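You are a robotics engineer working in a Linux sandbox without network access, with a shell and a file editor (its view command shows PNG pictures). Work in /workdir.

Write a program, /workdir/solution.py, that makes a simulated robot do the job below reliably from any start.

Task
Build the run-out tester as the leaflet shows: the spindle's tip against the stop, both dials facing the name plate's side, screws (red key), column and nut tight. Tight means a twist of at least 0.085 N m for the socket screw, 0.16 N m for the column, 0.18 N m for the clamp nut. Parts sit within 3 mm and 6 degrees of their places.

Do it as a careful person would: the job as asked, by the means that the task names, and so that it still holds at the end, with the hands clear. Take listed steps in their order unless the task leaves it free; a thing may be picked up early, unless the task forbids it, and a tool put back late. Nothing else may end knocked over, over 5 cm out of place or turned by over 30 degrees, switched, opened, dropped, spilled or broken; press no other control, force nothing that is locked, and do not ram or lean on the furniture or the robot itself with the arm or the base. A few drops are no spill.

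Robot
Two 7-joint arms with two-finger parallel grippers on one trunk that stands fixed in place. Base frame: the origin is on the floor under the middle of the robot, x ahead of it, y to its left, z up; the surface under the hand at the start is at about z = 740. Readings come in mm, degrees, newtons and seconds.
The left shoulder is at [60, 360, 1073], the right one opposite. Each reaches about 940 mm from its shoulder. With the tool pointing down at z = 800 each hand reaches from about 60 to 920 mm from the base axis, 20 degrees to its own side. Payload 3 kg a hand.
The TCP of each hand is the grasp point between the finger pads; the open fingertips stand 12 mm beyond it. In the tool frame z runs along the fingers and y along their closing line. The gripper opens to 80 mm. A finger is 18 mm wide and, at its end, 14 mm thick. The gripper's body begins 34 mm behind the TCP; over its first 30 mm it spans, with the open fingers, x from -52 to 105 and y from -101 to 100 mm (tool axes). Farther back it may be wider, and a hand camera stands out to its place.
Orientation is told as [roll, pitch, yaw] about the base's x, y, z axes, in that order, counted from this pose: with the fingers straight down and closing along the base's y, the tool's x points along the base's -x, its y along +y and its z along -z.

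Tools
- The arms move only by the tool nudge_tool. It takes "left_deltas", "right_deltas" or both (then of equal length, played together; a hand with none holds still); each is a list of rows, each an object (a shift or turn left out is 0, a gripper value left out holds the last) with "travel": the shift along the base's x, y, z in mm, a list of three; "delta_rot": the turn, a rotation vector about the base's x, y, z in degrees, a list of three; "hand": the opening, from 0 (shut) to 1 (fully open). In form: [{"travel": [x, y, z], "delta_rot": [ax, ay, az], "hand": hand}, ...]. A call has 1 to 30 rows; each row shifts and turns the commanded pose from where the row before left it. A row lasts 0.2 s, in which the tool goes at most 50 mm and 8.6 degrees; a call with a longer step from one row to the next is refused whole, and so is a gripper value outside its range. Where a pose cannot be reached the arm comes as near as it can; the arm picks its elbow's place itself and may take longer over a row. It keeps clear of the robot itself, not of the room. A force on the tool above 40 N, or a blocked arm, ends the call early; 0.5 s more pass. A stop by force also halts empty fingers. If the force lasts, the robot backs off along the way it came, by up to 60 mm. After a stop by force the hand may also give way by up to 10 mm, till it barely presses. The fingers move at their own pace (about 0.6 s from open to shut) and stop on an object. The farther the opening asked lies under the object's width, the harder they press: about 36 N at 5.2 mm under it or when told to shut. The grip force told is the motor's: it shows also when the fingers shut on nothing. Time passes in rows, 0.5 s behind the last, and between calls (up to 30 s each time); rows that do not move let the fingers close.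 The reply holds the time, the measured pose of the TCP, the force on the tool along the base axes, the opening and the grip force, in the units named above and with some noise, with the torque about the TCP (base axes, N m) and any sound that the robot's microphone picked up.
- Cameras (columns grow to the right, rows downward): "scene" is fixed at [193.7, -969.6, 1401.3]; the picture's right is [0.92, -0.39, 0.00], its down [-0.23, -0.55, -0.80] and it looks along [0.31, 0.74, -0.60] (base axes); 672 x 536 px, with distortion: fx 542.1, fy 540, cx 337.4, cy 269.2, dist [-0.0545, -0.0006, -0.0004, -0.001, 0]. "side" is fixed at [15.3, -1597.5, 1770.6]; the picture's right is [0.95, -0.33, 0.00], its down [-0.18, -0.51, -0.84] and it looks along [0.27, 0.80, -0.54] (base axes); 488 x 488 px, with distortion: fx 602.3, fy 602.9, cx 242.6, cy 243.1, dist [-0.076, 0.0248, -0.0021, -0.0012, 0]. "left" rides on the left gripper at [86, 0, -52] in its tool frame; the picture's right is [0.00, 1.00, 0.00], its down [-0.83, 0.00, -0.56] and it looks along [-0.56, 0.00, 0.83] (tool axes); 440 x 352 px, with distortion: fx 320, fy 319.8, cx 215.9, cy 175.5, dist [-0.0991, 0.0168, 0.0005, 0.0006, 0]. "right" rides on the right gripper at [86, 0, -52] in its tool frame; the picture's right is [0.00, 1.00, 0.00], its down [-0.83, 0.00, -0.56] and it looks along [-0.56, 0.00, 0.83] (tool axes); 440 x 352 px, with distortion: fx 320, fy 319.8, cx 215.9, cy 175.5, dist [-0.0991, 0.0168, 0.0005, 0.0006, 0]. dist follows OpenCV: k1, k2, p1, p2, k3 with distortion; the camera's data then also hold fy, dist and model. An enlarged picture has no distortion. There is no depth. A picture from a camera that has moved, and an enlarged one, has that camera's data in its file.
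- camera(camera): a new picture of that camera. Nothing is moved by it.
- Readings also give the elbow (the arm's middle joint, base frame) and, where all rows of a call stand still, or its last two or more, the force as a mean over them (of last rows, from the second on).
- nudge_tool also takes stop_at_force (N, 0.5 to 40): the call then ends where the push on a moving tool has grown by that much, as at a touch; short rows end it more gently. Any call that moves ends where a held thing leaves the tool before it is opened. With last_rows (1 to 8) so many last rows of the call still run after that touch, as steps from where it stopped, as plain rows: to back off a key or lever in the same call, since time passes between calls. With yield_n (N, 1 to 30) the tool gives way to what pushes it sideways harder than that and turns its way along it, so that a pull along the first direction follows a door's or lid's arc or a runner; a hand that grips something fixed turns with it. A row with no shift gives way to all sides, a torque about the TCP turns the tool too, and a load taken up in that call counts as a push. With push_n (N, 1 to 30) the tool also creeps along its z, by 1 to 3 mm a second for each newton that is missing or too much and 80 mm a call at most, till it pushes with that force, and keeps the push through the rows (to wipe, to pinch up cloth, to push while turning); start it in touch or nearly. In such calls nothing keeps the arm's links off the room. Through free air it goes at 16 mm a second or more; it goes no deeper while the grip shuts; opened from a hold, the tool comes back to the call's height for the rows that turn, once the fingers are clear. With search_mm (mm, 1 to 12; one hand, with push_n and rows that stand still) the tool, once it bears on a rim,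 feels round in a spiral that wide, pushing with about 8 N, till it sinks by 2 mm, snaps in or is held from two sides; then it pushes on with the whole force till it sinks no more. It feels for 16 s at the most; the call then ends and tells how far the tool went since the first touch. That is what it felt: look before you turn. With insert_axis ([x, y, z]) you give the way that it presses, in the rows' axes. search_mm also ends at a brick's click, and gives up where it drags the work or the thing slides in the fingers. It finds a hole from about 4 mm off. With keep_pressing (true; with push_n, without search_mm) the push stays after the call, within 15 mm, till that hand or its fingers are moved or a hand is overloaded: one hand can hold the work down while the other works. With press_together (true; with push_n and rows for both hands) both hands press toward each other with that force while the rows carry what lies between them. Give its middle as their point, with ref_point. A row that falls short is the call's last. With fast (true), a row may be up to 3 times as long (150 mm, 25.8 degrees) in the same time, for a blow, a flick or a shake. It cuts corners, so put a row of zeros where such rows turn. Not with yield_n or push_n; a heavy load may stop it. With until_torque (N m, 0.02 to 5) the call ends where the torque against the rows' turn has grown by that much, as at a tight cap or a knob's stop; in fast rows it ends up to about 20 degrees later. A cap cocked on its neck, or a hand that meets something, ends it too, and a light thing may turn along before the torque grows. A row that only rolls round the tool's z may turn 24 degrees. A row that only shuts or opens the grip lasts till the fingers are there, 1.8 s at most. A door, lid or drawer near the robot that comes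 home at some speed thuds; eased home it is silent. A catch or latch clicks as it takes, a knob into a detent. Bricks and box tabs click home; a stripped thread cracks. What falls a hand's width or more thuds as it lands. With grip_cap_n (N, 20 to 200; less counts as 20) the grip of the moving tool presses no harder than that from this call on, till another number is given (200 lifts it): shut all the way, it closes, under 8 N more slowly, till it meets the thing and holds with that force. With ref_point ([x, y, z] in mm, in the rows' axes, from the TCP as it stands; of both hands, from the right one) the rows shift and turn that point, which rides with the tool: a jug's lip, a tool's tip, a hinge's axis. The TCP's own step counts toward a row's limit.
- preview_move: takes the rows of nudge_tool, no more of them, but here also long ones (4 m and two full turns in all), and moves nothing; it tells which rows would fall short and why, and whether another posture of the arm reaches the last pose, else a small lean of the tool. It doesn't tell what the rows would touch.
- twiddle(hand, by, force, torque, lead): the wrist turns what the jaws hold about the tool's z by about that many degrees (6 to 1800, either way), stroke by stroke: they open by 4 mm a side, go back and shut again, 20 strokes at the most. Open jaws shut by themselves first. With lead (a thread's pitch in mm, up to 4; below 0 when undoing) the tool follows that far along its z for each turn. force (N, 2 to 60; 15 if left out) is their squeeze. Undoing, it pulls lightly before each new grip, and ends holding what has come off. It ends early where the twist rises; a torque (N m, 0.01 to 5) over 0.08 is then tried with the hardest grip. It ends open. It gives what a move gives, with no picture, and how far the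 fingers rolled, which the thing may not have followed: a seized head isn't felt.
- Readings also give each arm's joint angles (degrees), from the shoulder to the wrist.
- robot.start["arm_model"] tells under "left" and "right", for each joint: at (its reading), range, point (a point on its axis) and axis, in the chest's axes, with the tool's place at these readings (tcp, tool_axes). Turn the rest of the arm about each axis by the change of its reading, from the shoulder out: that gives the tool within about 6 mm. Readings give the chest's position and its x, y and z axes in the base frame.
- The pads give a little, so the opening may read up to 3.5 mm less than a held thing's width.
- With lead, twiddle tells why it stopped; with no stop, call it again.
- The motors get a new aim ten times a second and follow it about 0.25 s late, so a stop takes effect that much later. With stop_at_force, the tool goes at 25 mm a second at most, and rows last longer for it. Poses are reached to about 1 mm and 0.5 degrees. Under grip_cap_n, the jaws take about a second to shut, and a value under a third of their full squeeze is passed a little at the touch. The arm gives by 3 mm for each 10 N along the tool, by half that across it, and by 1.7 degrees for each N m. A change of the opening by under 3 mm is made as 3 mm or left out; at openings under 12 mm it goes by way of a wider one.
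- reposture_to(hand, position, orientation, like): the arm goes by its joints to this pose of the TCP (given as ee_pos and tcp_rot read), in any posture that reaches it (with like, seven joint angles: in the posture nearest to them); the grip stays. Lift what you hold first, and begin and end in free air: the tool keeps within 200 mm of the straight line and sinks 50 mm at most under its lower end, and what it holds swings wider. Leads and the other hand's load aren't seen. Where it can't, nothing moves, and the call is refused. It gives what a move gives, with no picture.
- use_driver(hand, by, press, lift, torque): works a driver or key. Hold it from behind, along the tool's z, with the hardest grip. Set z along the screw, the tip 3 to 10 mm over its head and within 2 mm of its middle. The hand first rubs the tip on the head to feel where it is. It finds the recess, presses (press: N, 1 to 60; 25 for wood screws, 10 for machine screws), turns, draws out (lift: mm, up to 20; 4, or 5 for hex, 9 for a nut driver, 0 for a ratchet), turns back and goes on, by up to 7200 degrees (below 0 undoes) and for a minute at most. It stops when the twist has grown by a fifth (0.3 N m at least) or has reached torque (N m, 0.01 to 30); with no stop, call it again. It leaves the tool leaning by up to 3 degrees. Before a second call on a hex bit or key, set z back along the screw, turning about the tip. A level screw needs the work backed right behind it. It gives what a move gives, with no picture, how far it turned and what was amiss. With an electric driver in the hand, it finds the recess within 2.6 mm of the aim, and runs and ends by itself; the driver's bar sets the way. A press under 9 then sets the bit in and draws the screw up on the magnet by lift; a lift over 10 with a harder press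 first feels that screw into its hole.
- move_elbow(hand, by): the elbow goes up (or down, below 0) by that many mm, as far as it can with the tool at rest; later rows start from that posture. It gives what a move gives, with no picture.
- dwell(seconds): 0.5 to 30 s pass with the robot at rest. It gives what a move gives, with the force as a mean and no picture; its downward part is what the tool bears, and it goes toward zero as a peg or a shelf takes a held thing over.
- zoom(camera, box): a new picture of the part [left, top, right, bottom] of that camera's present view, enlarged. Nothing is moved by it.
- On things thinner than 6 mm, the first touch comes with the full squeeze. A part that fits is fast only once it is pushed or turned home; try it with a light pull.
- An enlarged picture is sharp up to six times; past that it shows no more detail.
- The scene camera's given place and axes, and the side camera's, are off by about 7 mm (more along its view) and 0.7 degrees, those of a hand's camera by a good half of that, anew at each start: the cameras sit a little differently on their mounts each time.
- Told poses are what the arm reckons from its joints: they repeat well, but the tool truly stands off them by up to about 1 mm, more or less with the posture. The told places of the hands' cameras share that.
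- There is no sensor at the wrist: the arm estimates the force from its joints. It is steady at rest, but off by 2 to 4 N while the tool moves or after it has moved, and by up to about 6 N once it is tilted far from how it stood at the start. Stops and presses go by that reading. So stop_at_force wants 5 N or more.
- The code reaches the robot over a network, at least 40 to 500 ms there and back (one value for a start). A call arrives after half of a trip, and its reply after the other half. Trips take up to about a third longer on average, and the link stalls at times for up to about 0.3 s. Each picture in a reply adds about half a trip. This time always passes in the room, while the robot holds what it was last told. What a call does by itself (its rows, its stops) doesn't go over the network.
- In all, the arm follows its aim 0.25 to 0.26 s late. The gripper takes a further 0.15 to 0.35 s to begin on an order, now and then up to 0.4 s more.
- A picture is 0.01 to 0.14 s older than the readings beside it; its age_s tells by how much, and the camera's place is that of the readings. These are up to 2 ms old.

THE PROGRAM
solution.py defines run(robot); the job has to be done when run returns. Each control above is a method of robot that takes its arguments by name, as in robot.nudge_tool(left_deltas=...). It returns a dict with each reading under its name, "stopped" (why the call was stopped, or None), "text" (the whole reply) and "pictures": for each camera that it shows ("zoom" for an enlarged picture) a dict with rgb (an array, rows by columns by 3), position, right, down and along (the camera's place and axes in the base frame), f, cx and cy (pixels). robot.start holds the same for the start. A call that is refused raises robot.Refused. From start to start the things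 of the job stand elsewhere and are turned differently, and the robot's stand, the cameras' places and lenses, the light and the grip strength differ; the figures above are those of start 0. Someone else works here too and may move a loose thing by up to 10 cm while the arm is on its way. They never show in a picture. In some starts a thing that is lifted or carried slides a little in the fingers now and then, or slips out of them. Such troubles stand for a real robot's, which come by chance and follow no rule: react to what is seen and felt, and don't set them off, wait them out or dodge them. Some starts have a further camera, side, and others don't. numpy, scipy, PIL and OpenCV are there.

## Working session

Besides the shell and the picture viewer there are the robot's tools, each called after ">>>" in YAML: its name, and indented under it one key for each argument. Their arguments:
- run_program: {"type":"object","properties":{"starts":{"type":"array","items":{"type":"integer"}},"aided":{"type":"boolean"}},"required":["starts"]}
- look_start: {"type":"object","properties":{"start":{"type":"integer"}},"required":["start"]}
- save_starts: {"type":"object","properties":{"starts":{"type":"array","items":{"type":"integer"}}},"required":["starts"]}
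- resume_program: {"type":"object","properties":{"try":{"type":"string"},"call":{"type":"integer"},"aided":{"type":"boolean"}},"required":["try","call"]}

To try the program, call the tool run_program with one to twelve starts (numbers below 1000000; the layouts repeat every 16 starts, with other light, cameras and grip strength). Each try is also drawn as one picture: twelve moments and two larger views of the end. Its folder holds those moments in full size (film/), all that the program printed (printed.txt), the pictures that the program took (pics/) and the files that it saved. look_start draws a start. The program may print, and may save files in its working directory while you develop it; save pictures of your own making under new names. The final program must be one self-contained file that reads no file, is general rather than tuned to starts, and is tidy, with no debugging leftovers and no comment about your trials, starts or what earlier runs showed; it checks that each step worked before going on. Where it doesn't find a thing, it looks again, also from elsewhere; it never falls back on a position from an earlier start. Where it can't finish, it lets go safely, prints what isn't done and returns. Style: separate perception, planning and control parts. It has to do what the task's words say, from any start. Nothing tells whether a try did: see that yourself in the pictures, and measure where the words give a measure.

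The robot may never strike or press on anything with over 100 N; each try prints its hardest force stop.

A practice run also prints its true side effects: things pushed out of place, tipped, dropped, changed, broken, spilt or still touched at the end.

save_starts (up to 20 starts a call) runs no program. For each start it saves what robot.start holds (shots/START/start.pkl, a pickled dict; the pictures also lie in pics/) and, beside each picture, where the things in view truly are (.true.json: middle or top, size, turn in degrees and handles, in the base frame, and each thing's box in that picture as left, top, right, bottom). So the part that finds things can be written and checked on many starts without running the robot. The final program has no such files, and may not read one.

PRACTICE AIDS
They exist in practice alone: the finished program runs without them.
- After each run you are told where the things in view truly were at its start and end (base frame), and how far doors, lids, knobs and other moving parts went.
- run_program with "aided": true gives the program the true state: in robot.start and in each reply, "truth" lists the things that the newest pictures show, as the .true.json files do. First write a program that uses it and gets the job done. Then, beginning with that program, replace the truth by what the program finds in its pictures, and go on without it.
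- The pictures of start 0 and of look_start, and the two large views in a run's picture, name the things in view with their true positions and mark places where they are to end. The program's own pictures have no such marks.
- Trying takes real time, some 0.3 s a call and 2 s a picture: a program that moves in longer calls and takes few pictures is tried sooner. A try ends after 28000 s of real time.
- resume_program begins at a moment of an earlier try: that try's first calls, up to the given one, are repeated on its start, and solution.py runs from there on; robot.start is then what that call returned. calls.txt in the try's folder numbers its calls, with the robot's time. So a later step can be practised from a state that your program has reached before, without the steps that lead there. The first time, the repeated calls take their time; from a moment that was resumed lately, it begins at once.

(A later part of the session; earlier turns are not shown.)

>>> run_program:
  starts: [6,12,2,4,0]

```text
start 6: the program ran to its end; ended at 1847 s after 892 calls; force stops 1, the hardest at 40 N; side effects: none; picture: runs/026_start6/film.png
truly, at the start (base frame, mm): tester base middle [561.0, -5.0, 751.0], turned -175.0 degrees; vee block middle [389.0, 191.0, 767.0], turned 57.0 degrees; vee block middle [539.0, 463.0, 767.0], turned 18.0 degrees; end stop middle [542.0, 299.0, 782.0], turned -83.0 degrees; guide rod middle [549.0, 239.0, 800.0], turned -83.0 degrees; test spindle middle [623.0, 334.0, 770.0], turned -174.0 degrees; height sleeve middle [483.0, -406.0, 775.0], turned -61.0 degrees; gauge arm middle [423.0, -260.0, 766.0], turned 180.0 degrees; thrust washer middle [370.0, -134.0, 744.0], turned 105.0 degrees; dial indicator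 middle [686.0, -302.0, 756.0], turned 105.0 degrees; dial indicator middle [359.0, -254.0, 760.0], turned 114.0 degrees; socket screw middle [574.0, 392.0, 754.0], turned 134.0 degrees; socket screw middle [470.0, 326.0, 754.0], turned -163.0 degrees; column middle [563.0, -435.0, 761.0], turned -122.0 degrees; clamp nut middle [386.0, -385.0, 760.0], turned -22.0 degrees; red tee key middle [435.0, 225.0, 806.0], turned -83.0 degrees
truly, at the end (base frame, mm): tester base middle [561.0, -6.0, 751.0], turned -175.0 degrees; vee block middle [520.0, 24.0, 774.0], turned -175.0 degrees; vee block middle [608.0, 32.0, 774.0], turned -175.0 degrees; end stop middle [632.0, 22.0, 774.0], turned -75.0 degrees; guide rod middle [569.0, -19.0, 798.0], turned -96.0 degrees; test spindle middle [556.0, 16.0, 790.0], turned 95.0 degrees; height sleeve middle [571.0, -53.0, 799.0], turned -13.0 degrees; gauge arm middle [570.0, -21.0, 830.0], turned -179.0 degrees; thrust washer middle [571.0, -54.0, 840.0], turned 97.0 degrees; dial indicator middle [686.0, -302.0, 756.0], turned 105.0 degrees; dial indicator middle [592.0, 17.0, 842.0], turned -176.0 degrees; socket screw middle [606.0, 49.0, 762.0], turned -127.0 degrees; socket screw middle [518.0, 42.0, 762.0], turned -174.0 degrees; column middle [571.0, -53.0, 803.0], turned -8.0 degrees; clamp nut middle [571.0, -53.0, 854.0], turned -102.0 degrees
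Could not put in the socket screw: the socket screw was missed.
Could not put in the socket screw: the socket screw was missed.
Could not put in the clamp nut: the clamp nut did not go in.
Could not put in the clamp nut: the clamp nut did not go in.
Could not put in the dial: no grasp of the dial was found.
Could not put in the dial: no grasp of the dial was found.
Could not put in the dial: no grasp of the dial was found.
Could not put in the dial: no grasp of the dial was found.
Could not put in the dial: no grasp of the dial was found.
Could not put in the dial: no grasp of the dial was found.
Not done: put in the dial; check the finished tester.

start 12: the program ran to its end; ended at 3687 s after 910 calls; force stops 0; side effects: tee key is still touched; picture: runs/026_start12/film.png
truly, at the start (base frame, mm): tester base middle [449.0, 22.0, 751.0], turned -12.0 degrees; vee block middle [621.0, 354.0, 763.0], turned 53.0 degrees; vee block middle [542.0, 437.0, 767.0], turned -69.0 degrees; end stop middle [478.0, 277.0, 782.0], turned -87.0 degrees; guide rod middle [481.0, 217.0, 800.0], turned -87.0 degrees; test spindle middle [561.0, 307.0, 770.0], turned 37.0 degrees; height sleeve middle [485.0, -115.0, 754.0], turned 3.0 degrees; gauge arm middle [354.0, -225.0, 766.0], turned 179.0 degrees; thrust washer middle [513.0, -243.0, 754.0], turned 43.0 degrees; dial indicator middle [595.0, -327.0, 759.0], turned -16.0 degrees; dial indicator middle [593.0, -152.0, 763.0], turned -107.0 degrees; socket screw middle [527.0, 397.0, 754.0], turned -20.0 degrees; socket screw middle [502.0, 350.0, 754.0], turned 159.0 degrees; column middle [404.0, -479.0, 751.0], turned -58.0 degrees; clamp nut middle [389.0, -351.0, 760.0], turned 13.0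 degrees; red tee key middle [366.0, 211.0, 806.0], turned -87.0 degrees
truly, at the end (base frame, mm): tester base middle [449.0, 22.0, 751.0], turned -12.0 degrees; vee block middle [394.0, -1.0, 774.0], turned -11.0 degrees; vee block middle [480.0, -18.0, 774.0], turned -12.0 degrees; end stop middle [480.0, 277.0, 782.0], turned -86.0 degrees; guide rod middle [484.0, 217.0, 800.0], turned -86.0 degrees; test spindle middle [563.0, 308.0, 770.0], turned -176.0 degrees; height sleeve middle [485.0, -115.0, 754.0], turned 3.0 degrees; gauge arm middle [354.0, -225.0, 766.0], turned 179.0 degrees; thrust washer middle [513.0, -243.0, 754.0], turned 43.0 degrees; dial indicator middle [595.0, -327.0, 759.0], turned -16.0 degrees; dial indicator middle [593.0, -152.0, 763.0], turned -107.0 degrees; socket screw middle [354.0, -72.0, 744.0], turned 166.0 degrees; socket screw middle [476.0, -35.0, 767.0], turned -137.0 degrees; column middle [404.0, -479.0, 751.0], turned -58.0 degrees; clamp nut middle [389.0, -351.0, 760.0], turned 13.0 degrees; red tee key middle [340.0, -462.0, 1212.0], turned -168.0 degrees
Could not put in the socket screw: the socket screw did not go in.
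Could not tighten the socket screw: a socket screw did not get tight.
Could not tighten the socket screw: a socket screw did not get tight.
Could not tighten the socket screw: a socket screw did not get tight.
Could not tighten the socket screw: a socket screw did not get tight.
Could not tighten the socket screw: a socket screw did not get tight.
Could not tighten the socket screw: a socket screw did not get tight.
Not done: tighten the socket screw; tighten the socket screw; put the key back; put in the guide rod; put in the end stop; put in the spindle; push the spindle against the stop; put in the column; tighten the column; put in the sleeve; put in the gauge arm; put in the washer; put in the clamp nut; tighten the clamp nut; put in the dial; put in the dial; check the finished tester.

start 2: the program ran to its end; ended at 3668 s after 2003 calls; force stops 1, the hardest at 40 N; side effects: none; picture: runs/026_start2/film.png
truly, at the start (base frame, mm): tester base middle [450.0, 22.0, 751.0], turned 127.0 degrees; vee block middle [593.0, 346.0, 747.0], turned 23.0 degrees; vee block middle [380.0, 380.0, 767.0], turned -25.0 degrees; end stop middle [430.0, 291.0, 782.0], turned -91.0 degrees; guide rod middle [429.0, 231.0, 800.0], turned -91.0 degrees; test spindle middle [515.0, 315.0, 770.0], turned 38.0 degrees; height sleeve middle [566.0, -176.0, 775.0], turned -130.0 degrees; gauge arm middle [322.0, -213.0, 766.0], turned 180.0 degrees; thrust washer middle [257.0, -133.0, 751.0], turned 114.0 degrees; dial indicator middle [595.0, -347.0, 758.0], turned 178.0 degrees; dial indicator middle [436.0, -400.0, 761.0], turned 46.0 degrees; socket screw middle [443.0, 431.0, 754.0], turned 105.0 degrees; socket screw middle [474.0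, 384.0, 754.0], turned 72.0 degrees; column middle [487.0, -414.0, 756.0], turned -145.0 degrees; clamp nut middle [289.0, -316.0, 760.0], turned -51.0 degrees; red tee key middle [314.0, 232.0, 806.0], turned -91.0 degrees
truly, at the end (base frame, mm): tester base middle [450.0, 22.0, 751.0], turned 127.0 degrees; vee block middle [507.0, 2.0, 774.0], turned 127.0 degrees; vee block middle [454.0, 73.0, 774.0], turned 127.0 degrees; end stop middle [429.0, 292.0, 782.0], turned -91.0 degrees; guide rod middle [428.0, 232.0, 800.0], turned -91.0 degrees; test spindle middle [514.0, 316.0, 770.0], turned 179.0 degrees; height sleeve middle [566.0, -176.0, 775.0], turned -130.0 degrees; gauge arm middle [625.0, -43.0, 749.0], turned 134.0 degrees; thrust washer middle [257.0, -133.0, 751.0], turned 114.0 degrees; dial indicator middle [595.0, -347.0, 758.0], turned 178.0 degrees; dial indicator middle [639.0, -268.0, 749.0], turned 138.0 degrees; socket screw middle [473.0, 73.0, 768.0], turned 107.0 degrees; socket screw middle [521.0, 12.0, 767.0], turned 6.0 degrees; column middle [560.0, 89.0, 751.0], turned -142.0 degrees; clamp nut middle [289.0, -316.0, 760.0], turned -51.0 degrees
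Could not put in the socket screw: the socket screw did not go in.
Could not put in the socket screw: the socket screw did not go in.
Could not put in the socket screw: the socket screw does not sit in its place.
Could not put in the socket screw: the socket screw was not found.
Could not put in the socket screw: the socket screw was not found.
Could not put in the socket screw: the socket screw was not found.
Could not put in the socket screw: the socket screw was not found.
Not done: put in the socket screw; tighten the socket screw; tighten the socket screw; put in the guide rod; put in the end stop; put in the spindle; push the spindle against the stop; put in the column; tighten the column; put in the sleeve; put in the gauge arm; put in the washer; put in the clamp nut; tighten the clamp nut; put in the dial; put in the dial; check the finished tester.

start 4: the program ran to its end; ended at 3608 s after 921 calls; force stops 0; side effects: none; picture: runs/026_start4/film.png
truly, at the start (base frame, mm): tester base middle [451.0, 73.0, 751.0], turned 9.0 degrees; vee block middle [308.0, 297.0, 757.0], turned 4.0 degrees; vee block middle [359.0, 392.0, 767.0], turned 3.0 degrees; end stop middle [505.0, 336.0, 782.0], turned -87.0 degrees; guide rod middle [509.0, 277.0, 800.0], turned -87.0 degrees; test spindle middle [589.0, 367.0, 770.0], turned 49.0 degrees; height sleeve middle [528.0, -274.0, 775.0], turned -147.0 degrees; gauge arm middle [399.0, -188.0, 766.0], turned 177.0 degrees; thrust washer middle [494.0, -82.0, 744.0], turned -156.0 degrees; dial indicator middle [285.0, -132.0, 749.0], turned 144.0 degrees; dial indicator middle [667.0, -95.0, 749.0], turned 46.0 degrees; socket screw middle [431.0, 450.0, 754.0], turned 108.0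 degrees; socket screw middle [481.0, 410.0, 754.0], turned -137.0 degrees; column middle [407.0, -390.0, 756.0], turned -66.0 degrees; clamp nut middle [341.0, -365.0, 760.0], turned 141.0 degrees; red tee key middle [394.0, 270.0, 806.0], turned -87.0 degrees
truly, at the end (base frame, mm): tester base middle [451.0, 72.0, 751.0], turned 9.0 degrees; vee block middle [406.0, 32.0, 774.0], turned 9.0 degrees; vee block middle [493.0, 45.0, 774.0], turned 9.0 degrees; end stop middle [509.0, 345.0, 782.0], turned -87.0 degrees; guide rod middle [513.0, 286.0, 800.0], turned -90.0 degrees; test spindle middle [593.0, 375.0, 770.0], turned -177.0 degrees; height sleeve middle [528.0, -274.0, 775.0], turned -147.0 degrees; gauge arm middle [399.0, -188.0, 766.0], turned 177.0 degrees; thrust washer middle [494.0, -82.0, 744.0], turned -156.0 degrees; dial indicator middle [285.0, -132.0, 749.0], turned 144.0 degrees; dial indicator middle [667.0, -95.0, 749.0], turned 46.0 degrees; socket screw middle [409.0, 14.0, 762.0], turned -118.0 degrees; socket screw middle [473.0, 29.0, 766.0], turned 150.0 degrees; column middle [407.0, -390.0, 756.0], turned -66.0 degrees; clamp nut middle [341.0, -365.0, 760.0], turned 141.0 degrees
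Could not put in the socket screw: the socket screw did not go in.
Could not put in the socket screw: reposture_to was refused: it found no way there; nothing moved.
Could not put in the socket screw: the socket screw did not go in.
Could not tighten the socket screw: a socket screw did not get tight.
Could not tighten the socket screw: a socket screw did not get tight.
Could not tighten the socket screw: a socket screw did not get tight.
Could not tighten the socket screw: a socket screw did not get tight.
Could not tighten the socket screw: a socket screw did not get tight.
Could not tighten the socket screw: a socket screw did not get tight.
Not done: tighten the socket screw; put the key back; put in the guide rod; put in the end stop; put in the spindle; push the spindle against the stop; put in the column; tighten the column; put in the sleeve; put in the gauge arm; put in the washer; put in the clamp nut; tighten the clamp nut; put in the dial; put in the dial; check the finished tester.

start 0: the program ran to its end; ended at 304 s after 171 calls; force stops 0; side effects: vee screw is still touched; work shirt is still touched; picture: runs/026_start0/film.png
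truly, at the start (base frame, mm): tester base middle [395.0, -119.0, 751.0], turned 90.0 degrees; vee block middle [475.0, 267.0, 767.0], turned -101.0 degrees; vee block middle [272.0, 173.0, 767.0], turned 28.0 degrees; end stop middle [441.0, 128.0, 782.0], turned -95.0 degrees; guide rod middle [436.0, 68.0, 800.0], turned -95.0 degrees; test spindle middle [528.0, 146.0, 770.0], turned 172.0 degrees; height sleeve middle [442.0, -300.0, 775.0], turned 127.0 degrees; gauge arm middle [325.0, -364.0, 766.0], turned -179.0 degrees; thrust washer middle [258.0, -363.0, 752.0], turned 160.0 degrees; dial indicator middle [480.0, -353.0, 759.0], turned 11.0 degrees; dial indicator middle [413.0, -548.0, 759.0], turned -137.0 degrees; socket screw middle [375.0, 236.0, 754.0], turned 131.0 degrees; socket screw middle [382.0, 200.0, 754.0], turned 50.0 degrees; column middle [363.0, -467.0, 762.0], turned 143.0 degrees; clamp nut middle [296.0, -497.0, 760.0], turned 92.0 degrees; run-out tester leaflet middle [775.0, -421.0, 873.0], turned -81.0 degrees
truly, at the end (base frame, mm): tester base middle [395.0, -117.0, 751.0], turned 90.0 degrees; vee block middle [428.0, -79.0, 774.0], turned 90.0 degrees; vee block middle [429.0, -167.0, 774.0], turned 90.0 degrees; end stop middle [441.0, 128.0, 782.0], turned -95.0 degrees; guide rod middle [436.0, 68.0, 800.0], turned -95.0 degrees; test spindle middle [528.0, 146.0, 770.0], turned 175.0 degrees; height sleeve middle [442.0, -300.0, 775.0], turned 127.0 degrees; gauge arm middle [325.0, -364.0, 766.0], turned -179.0 degrees; thrust washer middle [258.0, -363.0, 752.0], turned 160.0 degrees; dial indicator middle [480.0, -353.0, 759.0], turned 11.0 degrees; dial indicator middle [413.0, -548.0, 759.0], turned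 -137.0 degrees; socket screw middle [540.0, -12.0, 860.0], turned 63.0 degrees; socket screw middle [446.0, -202.0, 766.0], turned -54.0 degrees; column middle [363.0, -467.0, 762.0], turned 143.0 degrees; clamp nut middle [296.0, -497.0, 760.0], turned 92.0 degrees; navy work t-shirt middle [692.0, -47.0, 784.0], its own corners (two of the hem, then the upper outer ends) [[598.0, -56.0, 743.0], [702.0, -29.0, 742.0], [611.0, -176.0, 752.0], [623.0, 12.0, 741.0]], the middle of its top edge [802.0, -80.0, 745.0], 12% lying open
Could not put in the socket screw: the socket screw does not sit in its place.
Could not put in the socket screw: the socket screw has slid in the fingers.
Could not put in the socket screw: no place was found for the socket screw.
Could not put in the socket screw: no place was found for the socket screw.
Could not put in the socket screw: no place was found for the socket screw.
Could not put in the socket screw: no place was found for the socket screw.
Not done: put in the socket screw; put in the socket screw; tighten the socket screw; tighten the socket screw; put in the guide rod; put in the end stop; put in the spindle; push the spindle against the stop; put in the column; tighten the column; put in the sleeve; put in the gauge arm; put in the washer; put in the clamp nut; tighten the clamp nut; put in the dial; put in the dial; check the finished tester.
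```

```bash
cd /workdir && grep -v "stroke 10" runs/026_start6/log.txt | cut -c1-210 | sed -n '28,200p'
```

```text
[96 t175 c42] ===== put socket screw
[100 t185 c42] confirm socket screw True 1.04 None [574.1, 392.1, 754.2] z[0.96, 0.24, 0.13] yaw-94
[100 t185 c49] plan socket screw 8.1 l w6 o18 lean8 c0.0 G[10.0, 0.0, 3.0] | r w10 o22 lean0 c0.0 G[0.0, 0.0, 27.0] | HO lean52 [420. -90. 860.]
[104 t196 c49] sight 0.95 [-0.1 -0.  -0.4] 0.5
[107 t201 c49] gripped w 3.2 missed [ 0.3 -0.3  1. ] F [-1.6  0.4  3.9]
[109 t202 c49] in_hand 0.61 [-0.0, -0.0, -0.2] [ 0.  -0.9  0. ]
[114 t210 c49] in_hand 0.61 [0.3, 0.0, 0.2] [-0.  -0.2 -0. ]
[117 t213 c49] sight 0.65 [ 0.1 -0.2 -0.3] 0.5
[120 t218 c49] gripped w 8.7 missed [ 0.3 -0.2 -0.6] F [-0.2  1.3 -0.5]
[125 t224 c49] in_hand 0.71 [0.4, -0.1, -0.1] [-0.   0.1 -0. ]
[130 t228 c49] in_hand 0.62 [0.2, 0.1, -0.0] [-0.1  1.5  0. ]
[130 t228 c49] refit 0.58 [-0.6 -0.5 -0.5] [ 0.06 -0.02 -0.21]
[133 t232 c49]     nudge_tool r 7 {'stop_at_force': 8.0} F [1.2, 0.1, 0.2] Tz 0.11 w 8.7 z 783.2 yaw 95 :: stopped in row 7 (right hand): FORCE; 
[133 t232 c49] lowered [-0.5 -0.5  0.4] [-0.1  0.1  0.1] F [1.2 0.1 0.2]
[137 t236 c50] shows socket screw True 0.51 rate 0.42
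[137 t236 c50] ===== put socket screw
[142 t246 c50] confirm socket screw True 1.06 None [470.2, 325.6, 754.1] z[0.23, 0.96, 0.13] yaw-48
[142 t246 c53] plan socket screw 7.2 l w10 o22 lean37 c1.1 G[7.0, 0.0, 26.0] | l w10 o22 lean45 c4.1 G[7.0, 0.0, 26.0]
[147 t257 c53] sight 0.97 [-0.2  0.1  0. ] 0.1
[149 t261 c53]     nudge_tool l 6 {'stop_at_force': 10.0} F [-3.4, -0.8, 0.0] Tz 0.01 w 22.1 z 765.1 yaw 76 :: stopped in row 6 (left hand): FORCE; 
[150 t262 c53]   ! close_in the socket screw was missed
[150 t262 c53]   ! put the socket screw was missed
[156 t272 c54] refit 0.42 [-0.4  0.2  0.6] [ 0.04 -0.02 -0.03]
[156 t272 c54] find_again vee board [514.9, 320.0, 749.5] z[-0.0, -0.0, 1.0] yaw-83
[163 t285 c55] refit 0.42 [-1.   0.6  0.6] [-0.09 -0.26  0.03]
[163 t285 c55] find_again gauge board [514.3, -313.3, 749.6] z[-0.0, 0.0, 1.0] yaw-89
[163 t285 c55] ===== put socket screw
[168 t295 c55] confirm socket screw True 1.06 None [470.0, 326.1, 754.2] z[0.24, 0.96, 0.13] yaw-110
[168 t295 c61] plan socket screw 12.3 l w10 o22 lean37 c6.2 G[7.0, 0.0, 26.0] | l w10 o22 lean45 c4.1 G[7.0, 0.0, 26.0]
[168 t295 c66] aside socket screw 5.1 l w23 o35 lean20 c0.2 G[10.0, 2.0, 13.0] | l w23 o35 lean9 c0.2 G[10.0, 2.0, 13.0]
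[172 t309 c66] sight 0.96 [-0.2 -0.1  0.1] 0.4
[174 t312 c66]     nudge_tool l 6 {'stop_at_force': 10.0} F [-2.0, -0.2, 1.8] Tz -0.17 w 22.3 z 765.1 yaw 76 :: stopped in row 6 (left hand): FORCE; 
[175 t314 c66]   ! close_in the socket screw was missed
[175 t314 c66]   ! put the socket screw was missed
[175 t314 c66] ===== put socket screw
[179 t321 c67] confirm socket screw True 1.04 None [470.2, 326.1, 754.1] z[0.24, 0.96, 0.13] yaw-157
[179 t321 c72] plan socket screw 17.3 l w10 o22 lean37 c11.2 G[7.0, 0.0, 26.0] | l w10 o22 lean45 c4.1 G[7.0, 0.0, 26.0]
[179 t321 c76] aside socket screw 4.4 l w10 o22 lean0 c0.0 G[5.0, 9.0, 23.0] | l w10 o22 lean3 c0.2 G[5.0, 9.0, 23.0]
[183 t332 c76] sight 0.94 [-0.4  0.6 -0.2] 1.5
[186 t337 c76] gripped w 5.3 missed [-0.4 -0.4 -0.1] F [-0.3  0.9  0.7]
[191 t343 c76]     nudge_tool l 7 {'stop_at_force': 6.0} F [-0.3, -1.0, 1.6] Tz -0.08 w 5.3 z 763.3 yaw -165 :: stopped in row 7 (left hand): FORCE; 
[198 t351 c77] confirm socket screw True 0.89 None [462.5, 385.5, 754.1] z[-0.2, 0.97, 0.13] yaw-143
[198 t351 c79] plan socket screw 5.7 l w10 o22 lean52 c1.9 G[8.0, 0.0, 23.0] | l w10 o22 lean30 c2.0 G[8.0, 0.0, 23.0]
[203 t360 c79] sight 1.05 [-0.   0.4 -0.3] 1.1
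[206 t364 c79] gripped w 8.7 missed [-0.9  1.1  0.7] F [-2.  -1.5  4.8]
[208 t365 c79] in_hand 0.57 [0.1, 0.2, 0.1] [-0.2  0.1  0. ]
[214 t373 c80] in_hand 0.50 [-0.0, 0.3, 0.1] [-0.3 -0.2  0. ]
[214 t373 c80] refit 0.57 [ 0.3 -0.1 -0.1] [-0.18  0.05  0.04]
[217 t377 c80]     nudge_tool l 7 {'stop_at_force': 8.0} F [-3.2, -2.7, 1.7] Tz -0.05 w 8.7 z 790.7 yaw -115 :: stopped in row 4 (left hand): FORCE; 
[218 t385 c80]     nudge_tool l 3 {'push_n': 12, 'search_mm': 4, 'insert_axis': [0, 0, -1]} F [-1.6, 0.3, 1.2] Tz -0.05 w 8.3 z 780.5 yaw -115 :: the left tool went since the first touch: [0.0, 0.1, -0.1] | sto
[218 t385 c80] lowered [-0.2 -0.5  0.8] [-0.2  0.2 -0.4] F [-1.6  0.3  1.2]
[222 t389 c80] shows socket screw True 0.72 rate 0.32
[222 t389 c80] ===== finish socket screw
[226 t395 c80] confirm key True 1.24 None [434.8, 225.4, 806.0] z[0.0, 0.0, 1.0] yaw-83
[226 t395 c80] plan key 0.3 l w15 o27 lean0 c0.3 G[0.0, 0.0, 108.0] | l w15 o27 lean0 c0.0 G[0.0, 0.0, 108.0]
[230 t400 c80] sight 1.16 [-0.5  0.1  0.7] 0.8
[233 t404 c80] gripped w 14.3 missed [ 0.3 -0.4  0.2] F [-0.8 -0.7  2.1]
[235 t406 c80] in_hand 0.62 [1.2, 0.2, 0.4] [-0.  -0.9  0.2]
[241 t410 c80] in_hand 0.55 [0.1, -0.1, 0.2] [ 0.1  0.3 -0. ]
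[241 t410 c81] refit 0.61 [-0.2  0.3 -0.1] [-0.04 -0.1   0.2 ]
[244 t474 c81]     use_driver l 0 {'hand': 'left', 'by': 3600, 'press': 10, 'lift': 5, 'torque': 0.255} F [-1.3, 0.6, 1.7] Tz -0.07 w 14.3 z 886.8 yaw 124 :: turned: 494.0
[247 t475 c81] refit 0.49 [-0.1 -0.2  0.3] [ 0.04  0.04 -0.11]
[247 t475 c81] height 4.38 0.43
[253 t483 c81] in_hand 0.54 [0.3, -0.0, -0.3] [-0.1  0.2  0.1]
[253 t483 c81] refit 0.51 [ 0.3 -0.   0.2] [-0.   -0.02  0.1 ]
[256 t541 c81]     use_driver l 0 {'hand': 'left', 'by': 3600, 'press': 10, 'lift': 5, 'torque': 0.255} F [-0.7, -0.2, 0.3] Tz -0.08 w 14.3 z 885.2 yaw 130 :: turned: 544.0
[259 t543 c81] refit 0.57 [-0.   0.2  0.2] [-0.04  0.05 -0.11]
[259 t543 c82] height 2.33 0.46
[265 t550 c82] in_hand 0.55 [-0.1, -0.0, 0.0] [ 0.1  0.1 -0. ]
[265 t550 c82] refit 0.63 [-0.2 -0.1 -0.7] [-0.04 -0.06  0.11]
[268 t608 c82]     use_driver l 0 {'hand': 'left', 'by': 3600, 'press': 10, 'lift': 5, 'torque': 0.255} F [-0.1, 0.1, 0.2] Tz 0.01 w 14.3 z 883.1 yaw 124 :: turned: 372.0
[271 t610 c82] refit 0.52 [0.4 0.2 0.6] [ 0.02  0.08 -0.13]
[271 t610 c82] height 1.14 0.50
[277 t618 c82] in_hand 0.57 [-0.2, 0.0, -0.2] [0.  0.1 0.1]
[277 t618 c82] refit 0.63 [-0.2  0.  -0.7] [-0.03 -0.09  0.15]
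[280 t630 c82]     use_driver l 0 {'hand': 'left', 'by': 3600, 'press': 10, 'lift': 5, 'torque': 0.255} F [-1.9, -0.4, 0.6] Tz -0.07 w 14.3 z 876.4 yaw -68 :: turned: 5.0 | stopped: the twist has grown
[283 t631 c83] refit 0.61 [-0.3 -0.3 -0.1] [-0.07 -0.12  0.07]
[283 t631 c83] height 1.25 0.55
[283 t631 c83] ===== finish socket screw
[289 t636 c83] in_hand 0.56 [-0.3, -0.1, 0.3] [-0.1 -0.1 -0.1]
[289 t636 c83] refit 0.49 [ 0.1  0.4 -0. ] [ 0.04 -0.14 -0.13]
[292 t712 c83]     use_driver l 0 {'hand': 'left', 'by': 3600, 'press': 10, 'lift': 5, 'torque': 0.255} F [0.0, 0.4, 1.0] Tz -0.1 w 14.3 z 886.6 yaw 112 :: turned: 301.0
[295 t713 c83] refit 0.40 [-0.4  0.2  0.3] [ 0.07  0.03 -0.17]
[295 t713 c83] height 4.41 0.42
[301 t722 c83] in_hand 0.56 [0.0, -0.0, 0.1] [-0.3  0.4 -0. ]
[301 t722 c84] refit 0.48 [ 0.6 -0.3  0.7] [-0.07 -0.08  0.18]
[304 t778 c84]     use_driver l 0 {'hand': 'left', 'by': 3600, 'press': 10, 'lift': 5, 'torque': 0.255} F [-0.7, -0.3, -0.5] Tz -0.15 w 14.3 z 885.6 yaw 113 :: turned: 514.0
[307 t780 c84] refit 0.41 [-0.6 -0.  -0.2] [ 0.06  0.03 -0.19]
[307 t780 c84] height 2.81 0.40
[313 t786 c84] in_hand 0.62 [-0.1, -0.0, -0.1] [ 0.2 -0.  -0. ]
[313 t786 c84] refit 0.61 [ 0.3 -0.3 -0.1] [-0.08  0.22  0.21]
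[316 t821 c84]     use_driver l 0 {'hand': 'left', 'by': 3600, 'press': 10, 'lift': 5, 'torque': 0.255} F [-1.3, -1.3, 1.5] Tz -0.04 w 14.3 z 877.5 yaw -160 :: stops so far: 1, the hardest at 40 N | stopped: th
[317 t822 c84]     nudge_tool l 4 {} F [0.5, 0.0, -0.1] Tz 0.05 w 14.3 z 893.7 yaw -160 :: stops so far: 1, the hardest at 40 N
[319 t822 c84] refit 0.65 [ 0.2  0.5 -0. ] [-0.12 -0.01 -0.05]
[319 t822 c84] height 3.2 0.52
[320 t824 c84]     reposture_to l 0 {} F [-1.0, -1.0, -0.7] Tz 0.05 w 14.3 z 893.4 yaw -145 :: stops so far: 1, the hardest at 40 N
[323 t824 c84] in_hand 0.70 [0.1, 0.1, -0.1] [ 0.1 -0.   0.1]
[323 t824 c85] refit 0.56 [-0.3 -0.7 -0.6] [-0.09  0.05  0.06]
[324 t826 c85]     nudge_tool l 1 {} F [-0.2, -0.5, 0.0] Tz 0.04 w 14.3 z 890.4 yaw -144 :: stops so far: 1, the hardest at 40 N
[325 t827 c85]     nudge_tool l 1 {} F [-0.9, -0.1, 0.3] Tz 0.07 w 14.3 z 887.6 yaw -144 :: stops so far: 1, the hardest at 40 N
[326 t876 c85]     use_driver l 0 {'hand': 'left', 'by': 3600, 'press': 10, 'lift': 5, 'torque': 0.255} F [-0.4, -1.0, -0.5] Tz -0.11 w 14.3 z 876.2 yaw 18 :: stops so far: 1, the hardest at 40 N | turned: 444.
[327 t877 c85]     nudge_tool l 4 {} F [-0.9, 0.3, 0.5] Tz 0.03 w 14.3 z 892.0 yaw 19 :: stops so far: 1, the hardest at 40 N
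[329 t877 c85] refit 0.57 [0.3 0.9 0.3] [-0.03 -0.01 -0.11]
[329 t877 c85] height 1.55 0.45
[330 t879 c85]     nudge_tool l 2 {} F [0.5, -0.1, -0.3] Tz -0.02 w 14.3 z 934.9 yaw 19 :: stops so far: 1, the hardest at 40 N
[331 t884 c85]     reposture_to l 0 {} F [-1.5, -0.8, -0.1] Tz -0.12 w 14.3 z 935.2 yaw -174 :: stops so far: 1, the hardest at 40 N
[332 t885 c85]     nudge_tool l 2 {} F [-1.3, -1.3, 0.3] Tz -0.13 w 14.3 z 891.3 yaw -175 :: stops so far: 1, the hardest at 40 N
[335 t885 c85] in_hand 0.63 [-0.0, 0.0, -0.2] [ 0.1 -0.   0.1]
[335 t885 c85] refit 0.64 [ 0.1 -0.5  0.6] [ 0.11 -0.01  0.1 ]
[336 t887 c85]     nudge_tool l 1 {} F [-1.2, -0.9, -0.4] Tz -0.12 w 14.3 z 889.5 yaw -174 :: stops so far: 1, the hardest at 40 N
[337 t888 c85]     nudge_tool l 1 {} F [-0.6, -0.3, -2.1] Tz -0.09 w 14.3 z 887.1 yaw -174 :: stops so far: 1, the hardest at 40 N
[338 t907 c85]     use_driver l 0 {'hand': 'left', 'by': 3600, 'press': 10, 'lift': 5, 'torque': 0.255} F [-1.0, -1.0, 0.8] Tz -0.06 w 14.3 z 875.9 yaw -53 :: stops so far: 1, the hardest at 40 N | turned: 0.0 
[339 t909 c85]     nudge_tool l 5 {} F [-1.3, -1.5, -0.6] Tz 0.0 w 14.3 z 891.7 yaw -53 :: stops so far: 1, the hardest at 40 N
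[341 t909 c85] refit 0.61 [-0.1  0.2 -0.4] [ 0.11 -0.22  0.07]
[341 t909 c86] height 1.44 0.52
[341 t909 c86] ===== stow_key 
[342 t911 c86]     nudge_tool l 2 {} F [-2.3, -1.3, 0.2] Tz -0.15 w 14.3 z 934.5 yaw -53 :: stops so far: 1, the hardest at 40 N
[343 t913 c86]     reposture_to l 0 {} F [-0.8, 0.8, -0.3] Tz -0.03 w 14.3 z 934.8 yaw -83 :: stops so far: 1, the hardest at 40 N
[344 t913 c86]     nudge_tool l 1 {} F [-0.5, -0.6, -0.9] Tz -0.04 w 14.3 z 917.3 yaw -83 :: stops so far: 1, the hardest at 40 N
[347 t913 c86] in_hand 0.64 [0.4, 0.0, -0.5] [-0.1  0.1  0. ]
[347 t913 c86] refit 0.46 [-0.2  1.   0.7] [ 0.15 -0.06 -0.12]
[348 t915 c86]     nudge_tool l 1 {} F [-1.1, -1.9, -0.9] Tz -0.11 w 14.3 z 913.4 yaw -83 :: stops so far: 1, the hardest at 40 N
[349 t916 c86]     nudge_tool l 1 {} F [-2.4, -1.8, 0.5] Tz 0.0 w 14.3 z 909.8 yaw -82 :: stops so far: 1, the hardest at 40 N
[350 t922 c86]     nudge_tool l 27 {'stop_at_force': 8.0} F [-1.2, 0.3, 3.1] Tz -0.05 w 14.3 z 856.7 yaw -82 :: stops so far: 1, the hardest at 40 N
[350 t922 c86] lowered [ 0.2  0.4 -0.4] [-0.3 -0.2  0.4] F [-1.2  0.3  3.1]
[351 t923 c86]     nudge_tool l 1 {} F [-2.2, -0.4, 0.6] Tz -0.01 w 27.2 z 855.6 yaw -82 :: stops so far: 1, the hardest at 40 N
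[352 t924 c86]     nudge_tool l 3 {} F [-1.9, -1.3, 0.1] Tz -0.05 w 27.2 z 871.0 yaw -82 :: stops so far: 1, the hardest at 40 N
[353 t925 c86]     nudge_tool l 2 {} F [-0.4, -0.2, -0.2] Tz -0.11 w 27.2 z 900.5 yaw -82 :: stops so far: 1, the hardest at 40 N
[354 t925 c86] shows key True 0.74 rate 0.67
[354 t925 c86] ===== put guide rod
[355 t927 c86]     reposture_to l 0 {} F [-1.2, -1.2, -0.8] Tz -0.19 w 27.2 z 937.1 yaw -90 :: stops so far: 1, the hardest at 40 N
[357 t931 c86]     reposture_to l 0 {} F [-1.9, -0.7, 1.9] Tz -0.09 w 27.2 z 937.2 yaw 0 :: stops so far: 1, the hardest at 40 N
[358 t931 c87] confirm guide rod True 0.79 None [549.9, 239.4, 800.0] z[0.0, -0.0, 1.0] yaw-83
[358 t931 c87] plan guide rod 0.0 l w8 o20 lean0 c0.0 G[0.0, 0.0, 89.0] | l w8 o20 lean1 c0.0 G[0.0, 0.0, 89.0]
[359 t933 c87]     nudge_tool l 1 {} F [-1.9, -0.8, 1.8] Tz -0.1 w 20.2 z 937.1 yaw 0 :: stops so far: 1, the hardest at 40 N
[360 t934 c87]     reposture_to l 0 {} F [0.1, -1.6, 0.2] Tz -0.09 w 20.2 z 884.4 yaw 0 :: stops so far: 1, the hardest at 40 N
[362 t934 c87] sight 0.97 [ 0.3 -0.1  0.1] 0.6
[363 t936 c87]     nudge_tool l 2 {} F [-2.6, -0.8, -0.6] Tz -0.01 w 20.2 z 861.6 yaw 0 :: stops so far: 1, the hardest at 40 N
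[364 t938 c87]     nudge_tool l 6 {'stop_at_force': 10.0} F [-1.8, -0.7, 1.6] Tz 0.03 w 20.2 z 838.8 yaw 0 :: stops so far: 1, the hardest at 40 N
[365 t939 c87]     nudge_tool l 1 {} F [-1.8, -0.8, 1.7] Tz 0.05 w 7.8 z 838.8 yaw 0 :: stops so far: 1, the hardest at 40 N
[365 t939 c87] gripped w 7.8 missed [ 0.3 -0.4 -0.2] F [-1.8 -0.8  1.7]
[366 t940 c87]     nudge_tool l 4 {} F [-1.7, 0.1, -0.8] Tz 0.0 w 7.8 z 878.9 yaw 0 :: stops so far: 1, the hardest at 40 N
[367 t940 c87] in_hand 0.54 [0.6, 0.0, 0.5] [ 0.1 -0.2  0. ]
[368 t942 c87]     nudge_tool l 1 {} F [0.5, -0.8, 0.0] Tz -0.14 w 7.8 z 900.2 yaw 0 :: stops so far: 1, the hardest at 40 N
[369 t944 c87]     reposture_to l 0 {} F [-2.1, 0.1, 1.2] Tz -0.16 w 7.8 z 899.9 yaw -10 :: stops so far: 1, the hardest at 40 N
[370 t946 c87]     nudge_tool l 1 {} F [-0.1, -0.6, 0.4] Tz -0.08 w 7.8 z 861.4 yaw -10 :: stops so far: 1, the hardest at 40 N
[373 t946 c87] in_hand 0.56 [0.1, 0.0, -0.0] [-0.1 -0.1  0. ]
[373 t946 c88] refit 0.52 [-0.2  0.2  0.3] [0.25 0.13 0.03]
[374 t947 c88]     nudge_tool l 1 {} F [-0.2, -1.3, -1.1] Tz 0.03 w 7.8 z 857.8 yaw -10 :: stops so far: 1, the hardest at 40 N
[375 t948 c88]     nudge_tool l 1 {} F [-0.1, -1.3, -0.2] Tz 0.04 w 7.8 z 854.8 yaw -10 :: stops so far: 1, the hardest at 40 N
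[376 t950 c88]     nudge_tool l 10 {'stop_at_force': 8.0} F [-1.0, -0.3, 0.7] Tz 0.03 w 7.8 z 837.0 yaw -10 :: stops so far: 1, the hardest at 40 N
[376 t950 c88] lowered [ 0.1 -0.2 -0.5] [ 0.1 -0.3  0.1] F [-1.  -0.3  0.7]
[377 t952 c88]     nudge_tool l 1 {} F [-1.5, -0.1, -0.3] Tz 0.02 w 19.9 z 835.8 yaw -10 :: stops so far: 1, the hardest at 40 N
[378 t953 c88]     nudge_tool l 4 {} F [-1.4, -0.1, 0.0] Tz 0.02 w 19.9 z 850.9 yaw -10 :: stops so far: 1, the hardest at 40 N
[379 t954 c88]     nudge_tool l 2 {} F [-1.0, -0.4, 1.4] Tz 0.0 w 19.9 z 880.9 yaw -10 :: stops so far: 1, the hardest at 40 N
[380 t954 c88] shows guide rod True 0.58 rate 0.58
[380 t954 c88] ===== put end stop
[381 t957 c88]     reposture_to l 0 {} F [0.1, -0.9, 1.0] Tz 0.01 w 19.9 z 916.7 yaw 0 :: stops so far: 1, the hardest at 40 N
[383 t960 c88]     reposture_to l 0 {} F [-1.0, -1.9, -0.2] Tz -0.09 w 19.9 z 916.7 yaw -90 :: stops so far: 1, the hardest at 40 N
[384 t960 c88] confirm end stop True 1.31 None [542.8, 299.0, 783.0] z[-0.0, -0.0, 1.0] yaw-73
[384 t960 c88] plan end stop 0.0 l w12 o24 lean0 c0.0 G[0.0, 0.0, 44.0] | l w12 o24 lean0 c0.0 G[0.0, 0.0, 44.0]
[385 t962 c88]     nudge_tool l 1 {} F [-0.5, -1.4, -0.5] Tz -0.07 w 24.0 z 916.9 yaw -90 :: stops so far: 1, the hardest at 40 N
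[386 t965 c88]     reposture_to l 0 {} F [-2.6, 1.1, 0.6] Tz -0.01 w 24.0 z 845.9 yaw 0 :: stops so far: 1, the hardest at 40 N
[388 t965 c88] sight 1.25 [-0.5  0.   1. ] 0.4
[389 t967 c88]     nudge_tool l 2 {} F [-0.9, -0.4, 0.9] Tz 0.03 w 24.0 z 822.4 yaw 0 :: stops so far: 1, the hardest at 40 N
[390 t968 c88]     nudge_tool l 6 {'stop_at_force': 10.0} F [-1.6, -0.6, 1.8] Tz -0.01 w 24.0 z 800.6 yaw 0 :: stops so far: 1, the hardest at 40 N
[391 t970 c88]     nudge_tool l 1 {} F [-1.3, -0.8, 2.0] Tz -0.01 w 11.9 z 800.6 yaw 0 :: stops so far: 1, the hardest at 40 N
[391 t970 c88] gripped w 11.9 missed [ 0.2 -0.2  0.6] F [-1.3 -0.8  2. ]
[392 t971 c88]     nudge_tool l 3 {} F [-1.5, -2.0, 0.4] Tz 0.06 w 11.9 z 830.1 yaw 0 :: stops so far: 1, the hardest at 40 N
[393 t971 c88] in_hand 0.59 [-0.0, 0.0, 0.1] [-0.1 -0.6 -0. ]
[394 t972 c89]     nudge_tool l 1 {} F [-1.4, 0.4, -0.5] Tz -0.01 w 11.9 z 865.2 yaw 0 :: stops so far: 1, the hardest at 40 N
[395 t975 c89]     reposture_to l 0 {} F [-1.1, -1.3, 0.3] Tz -0.09 w 11.9 z 865.3 yaw 5 :: stops so far: 1, the hardest at 40 N
[396 t976 c89]     nudge_tool l 2 {} F [-0.6, -0.9, 1.0] Tz 0.01 w 11.9 z 817.4 yaw 5 :: stops so far: 1, the hardest at 40 N
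```

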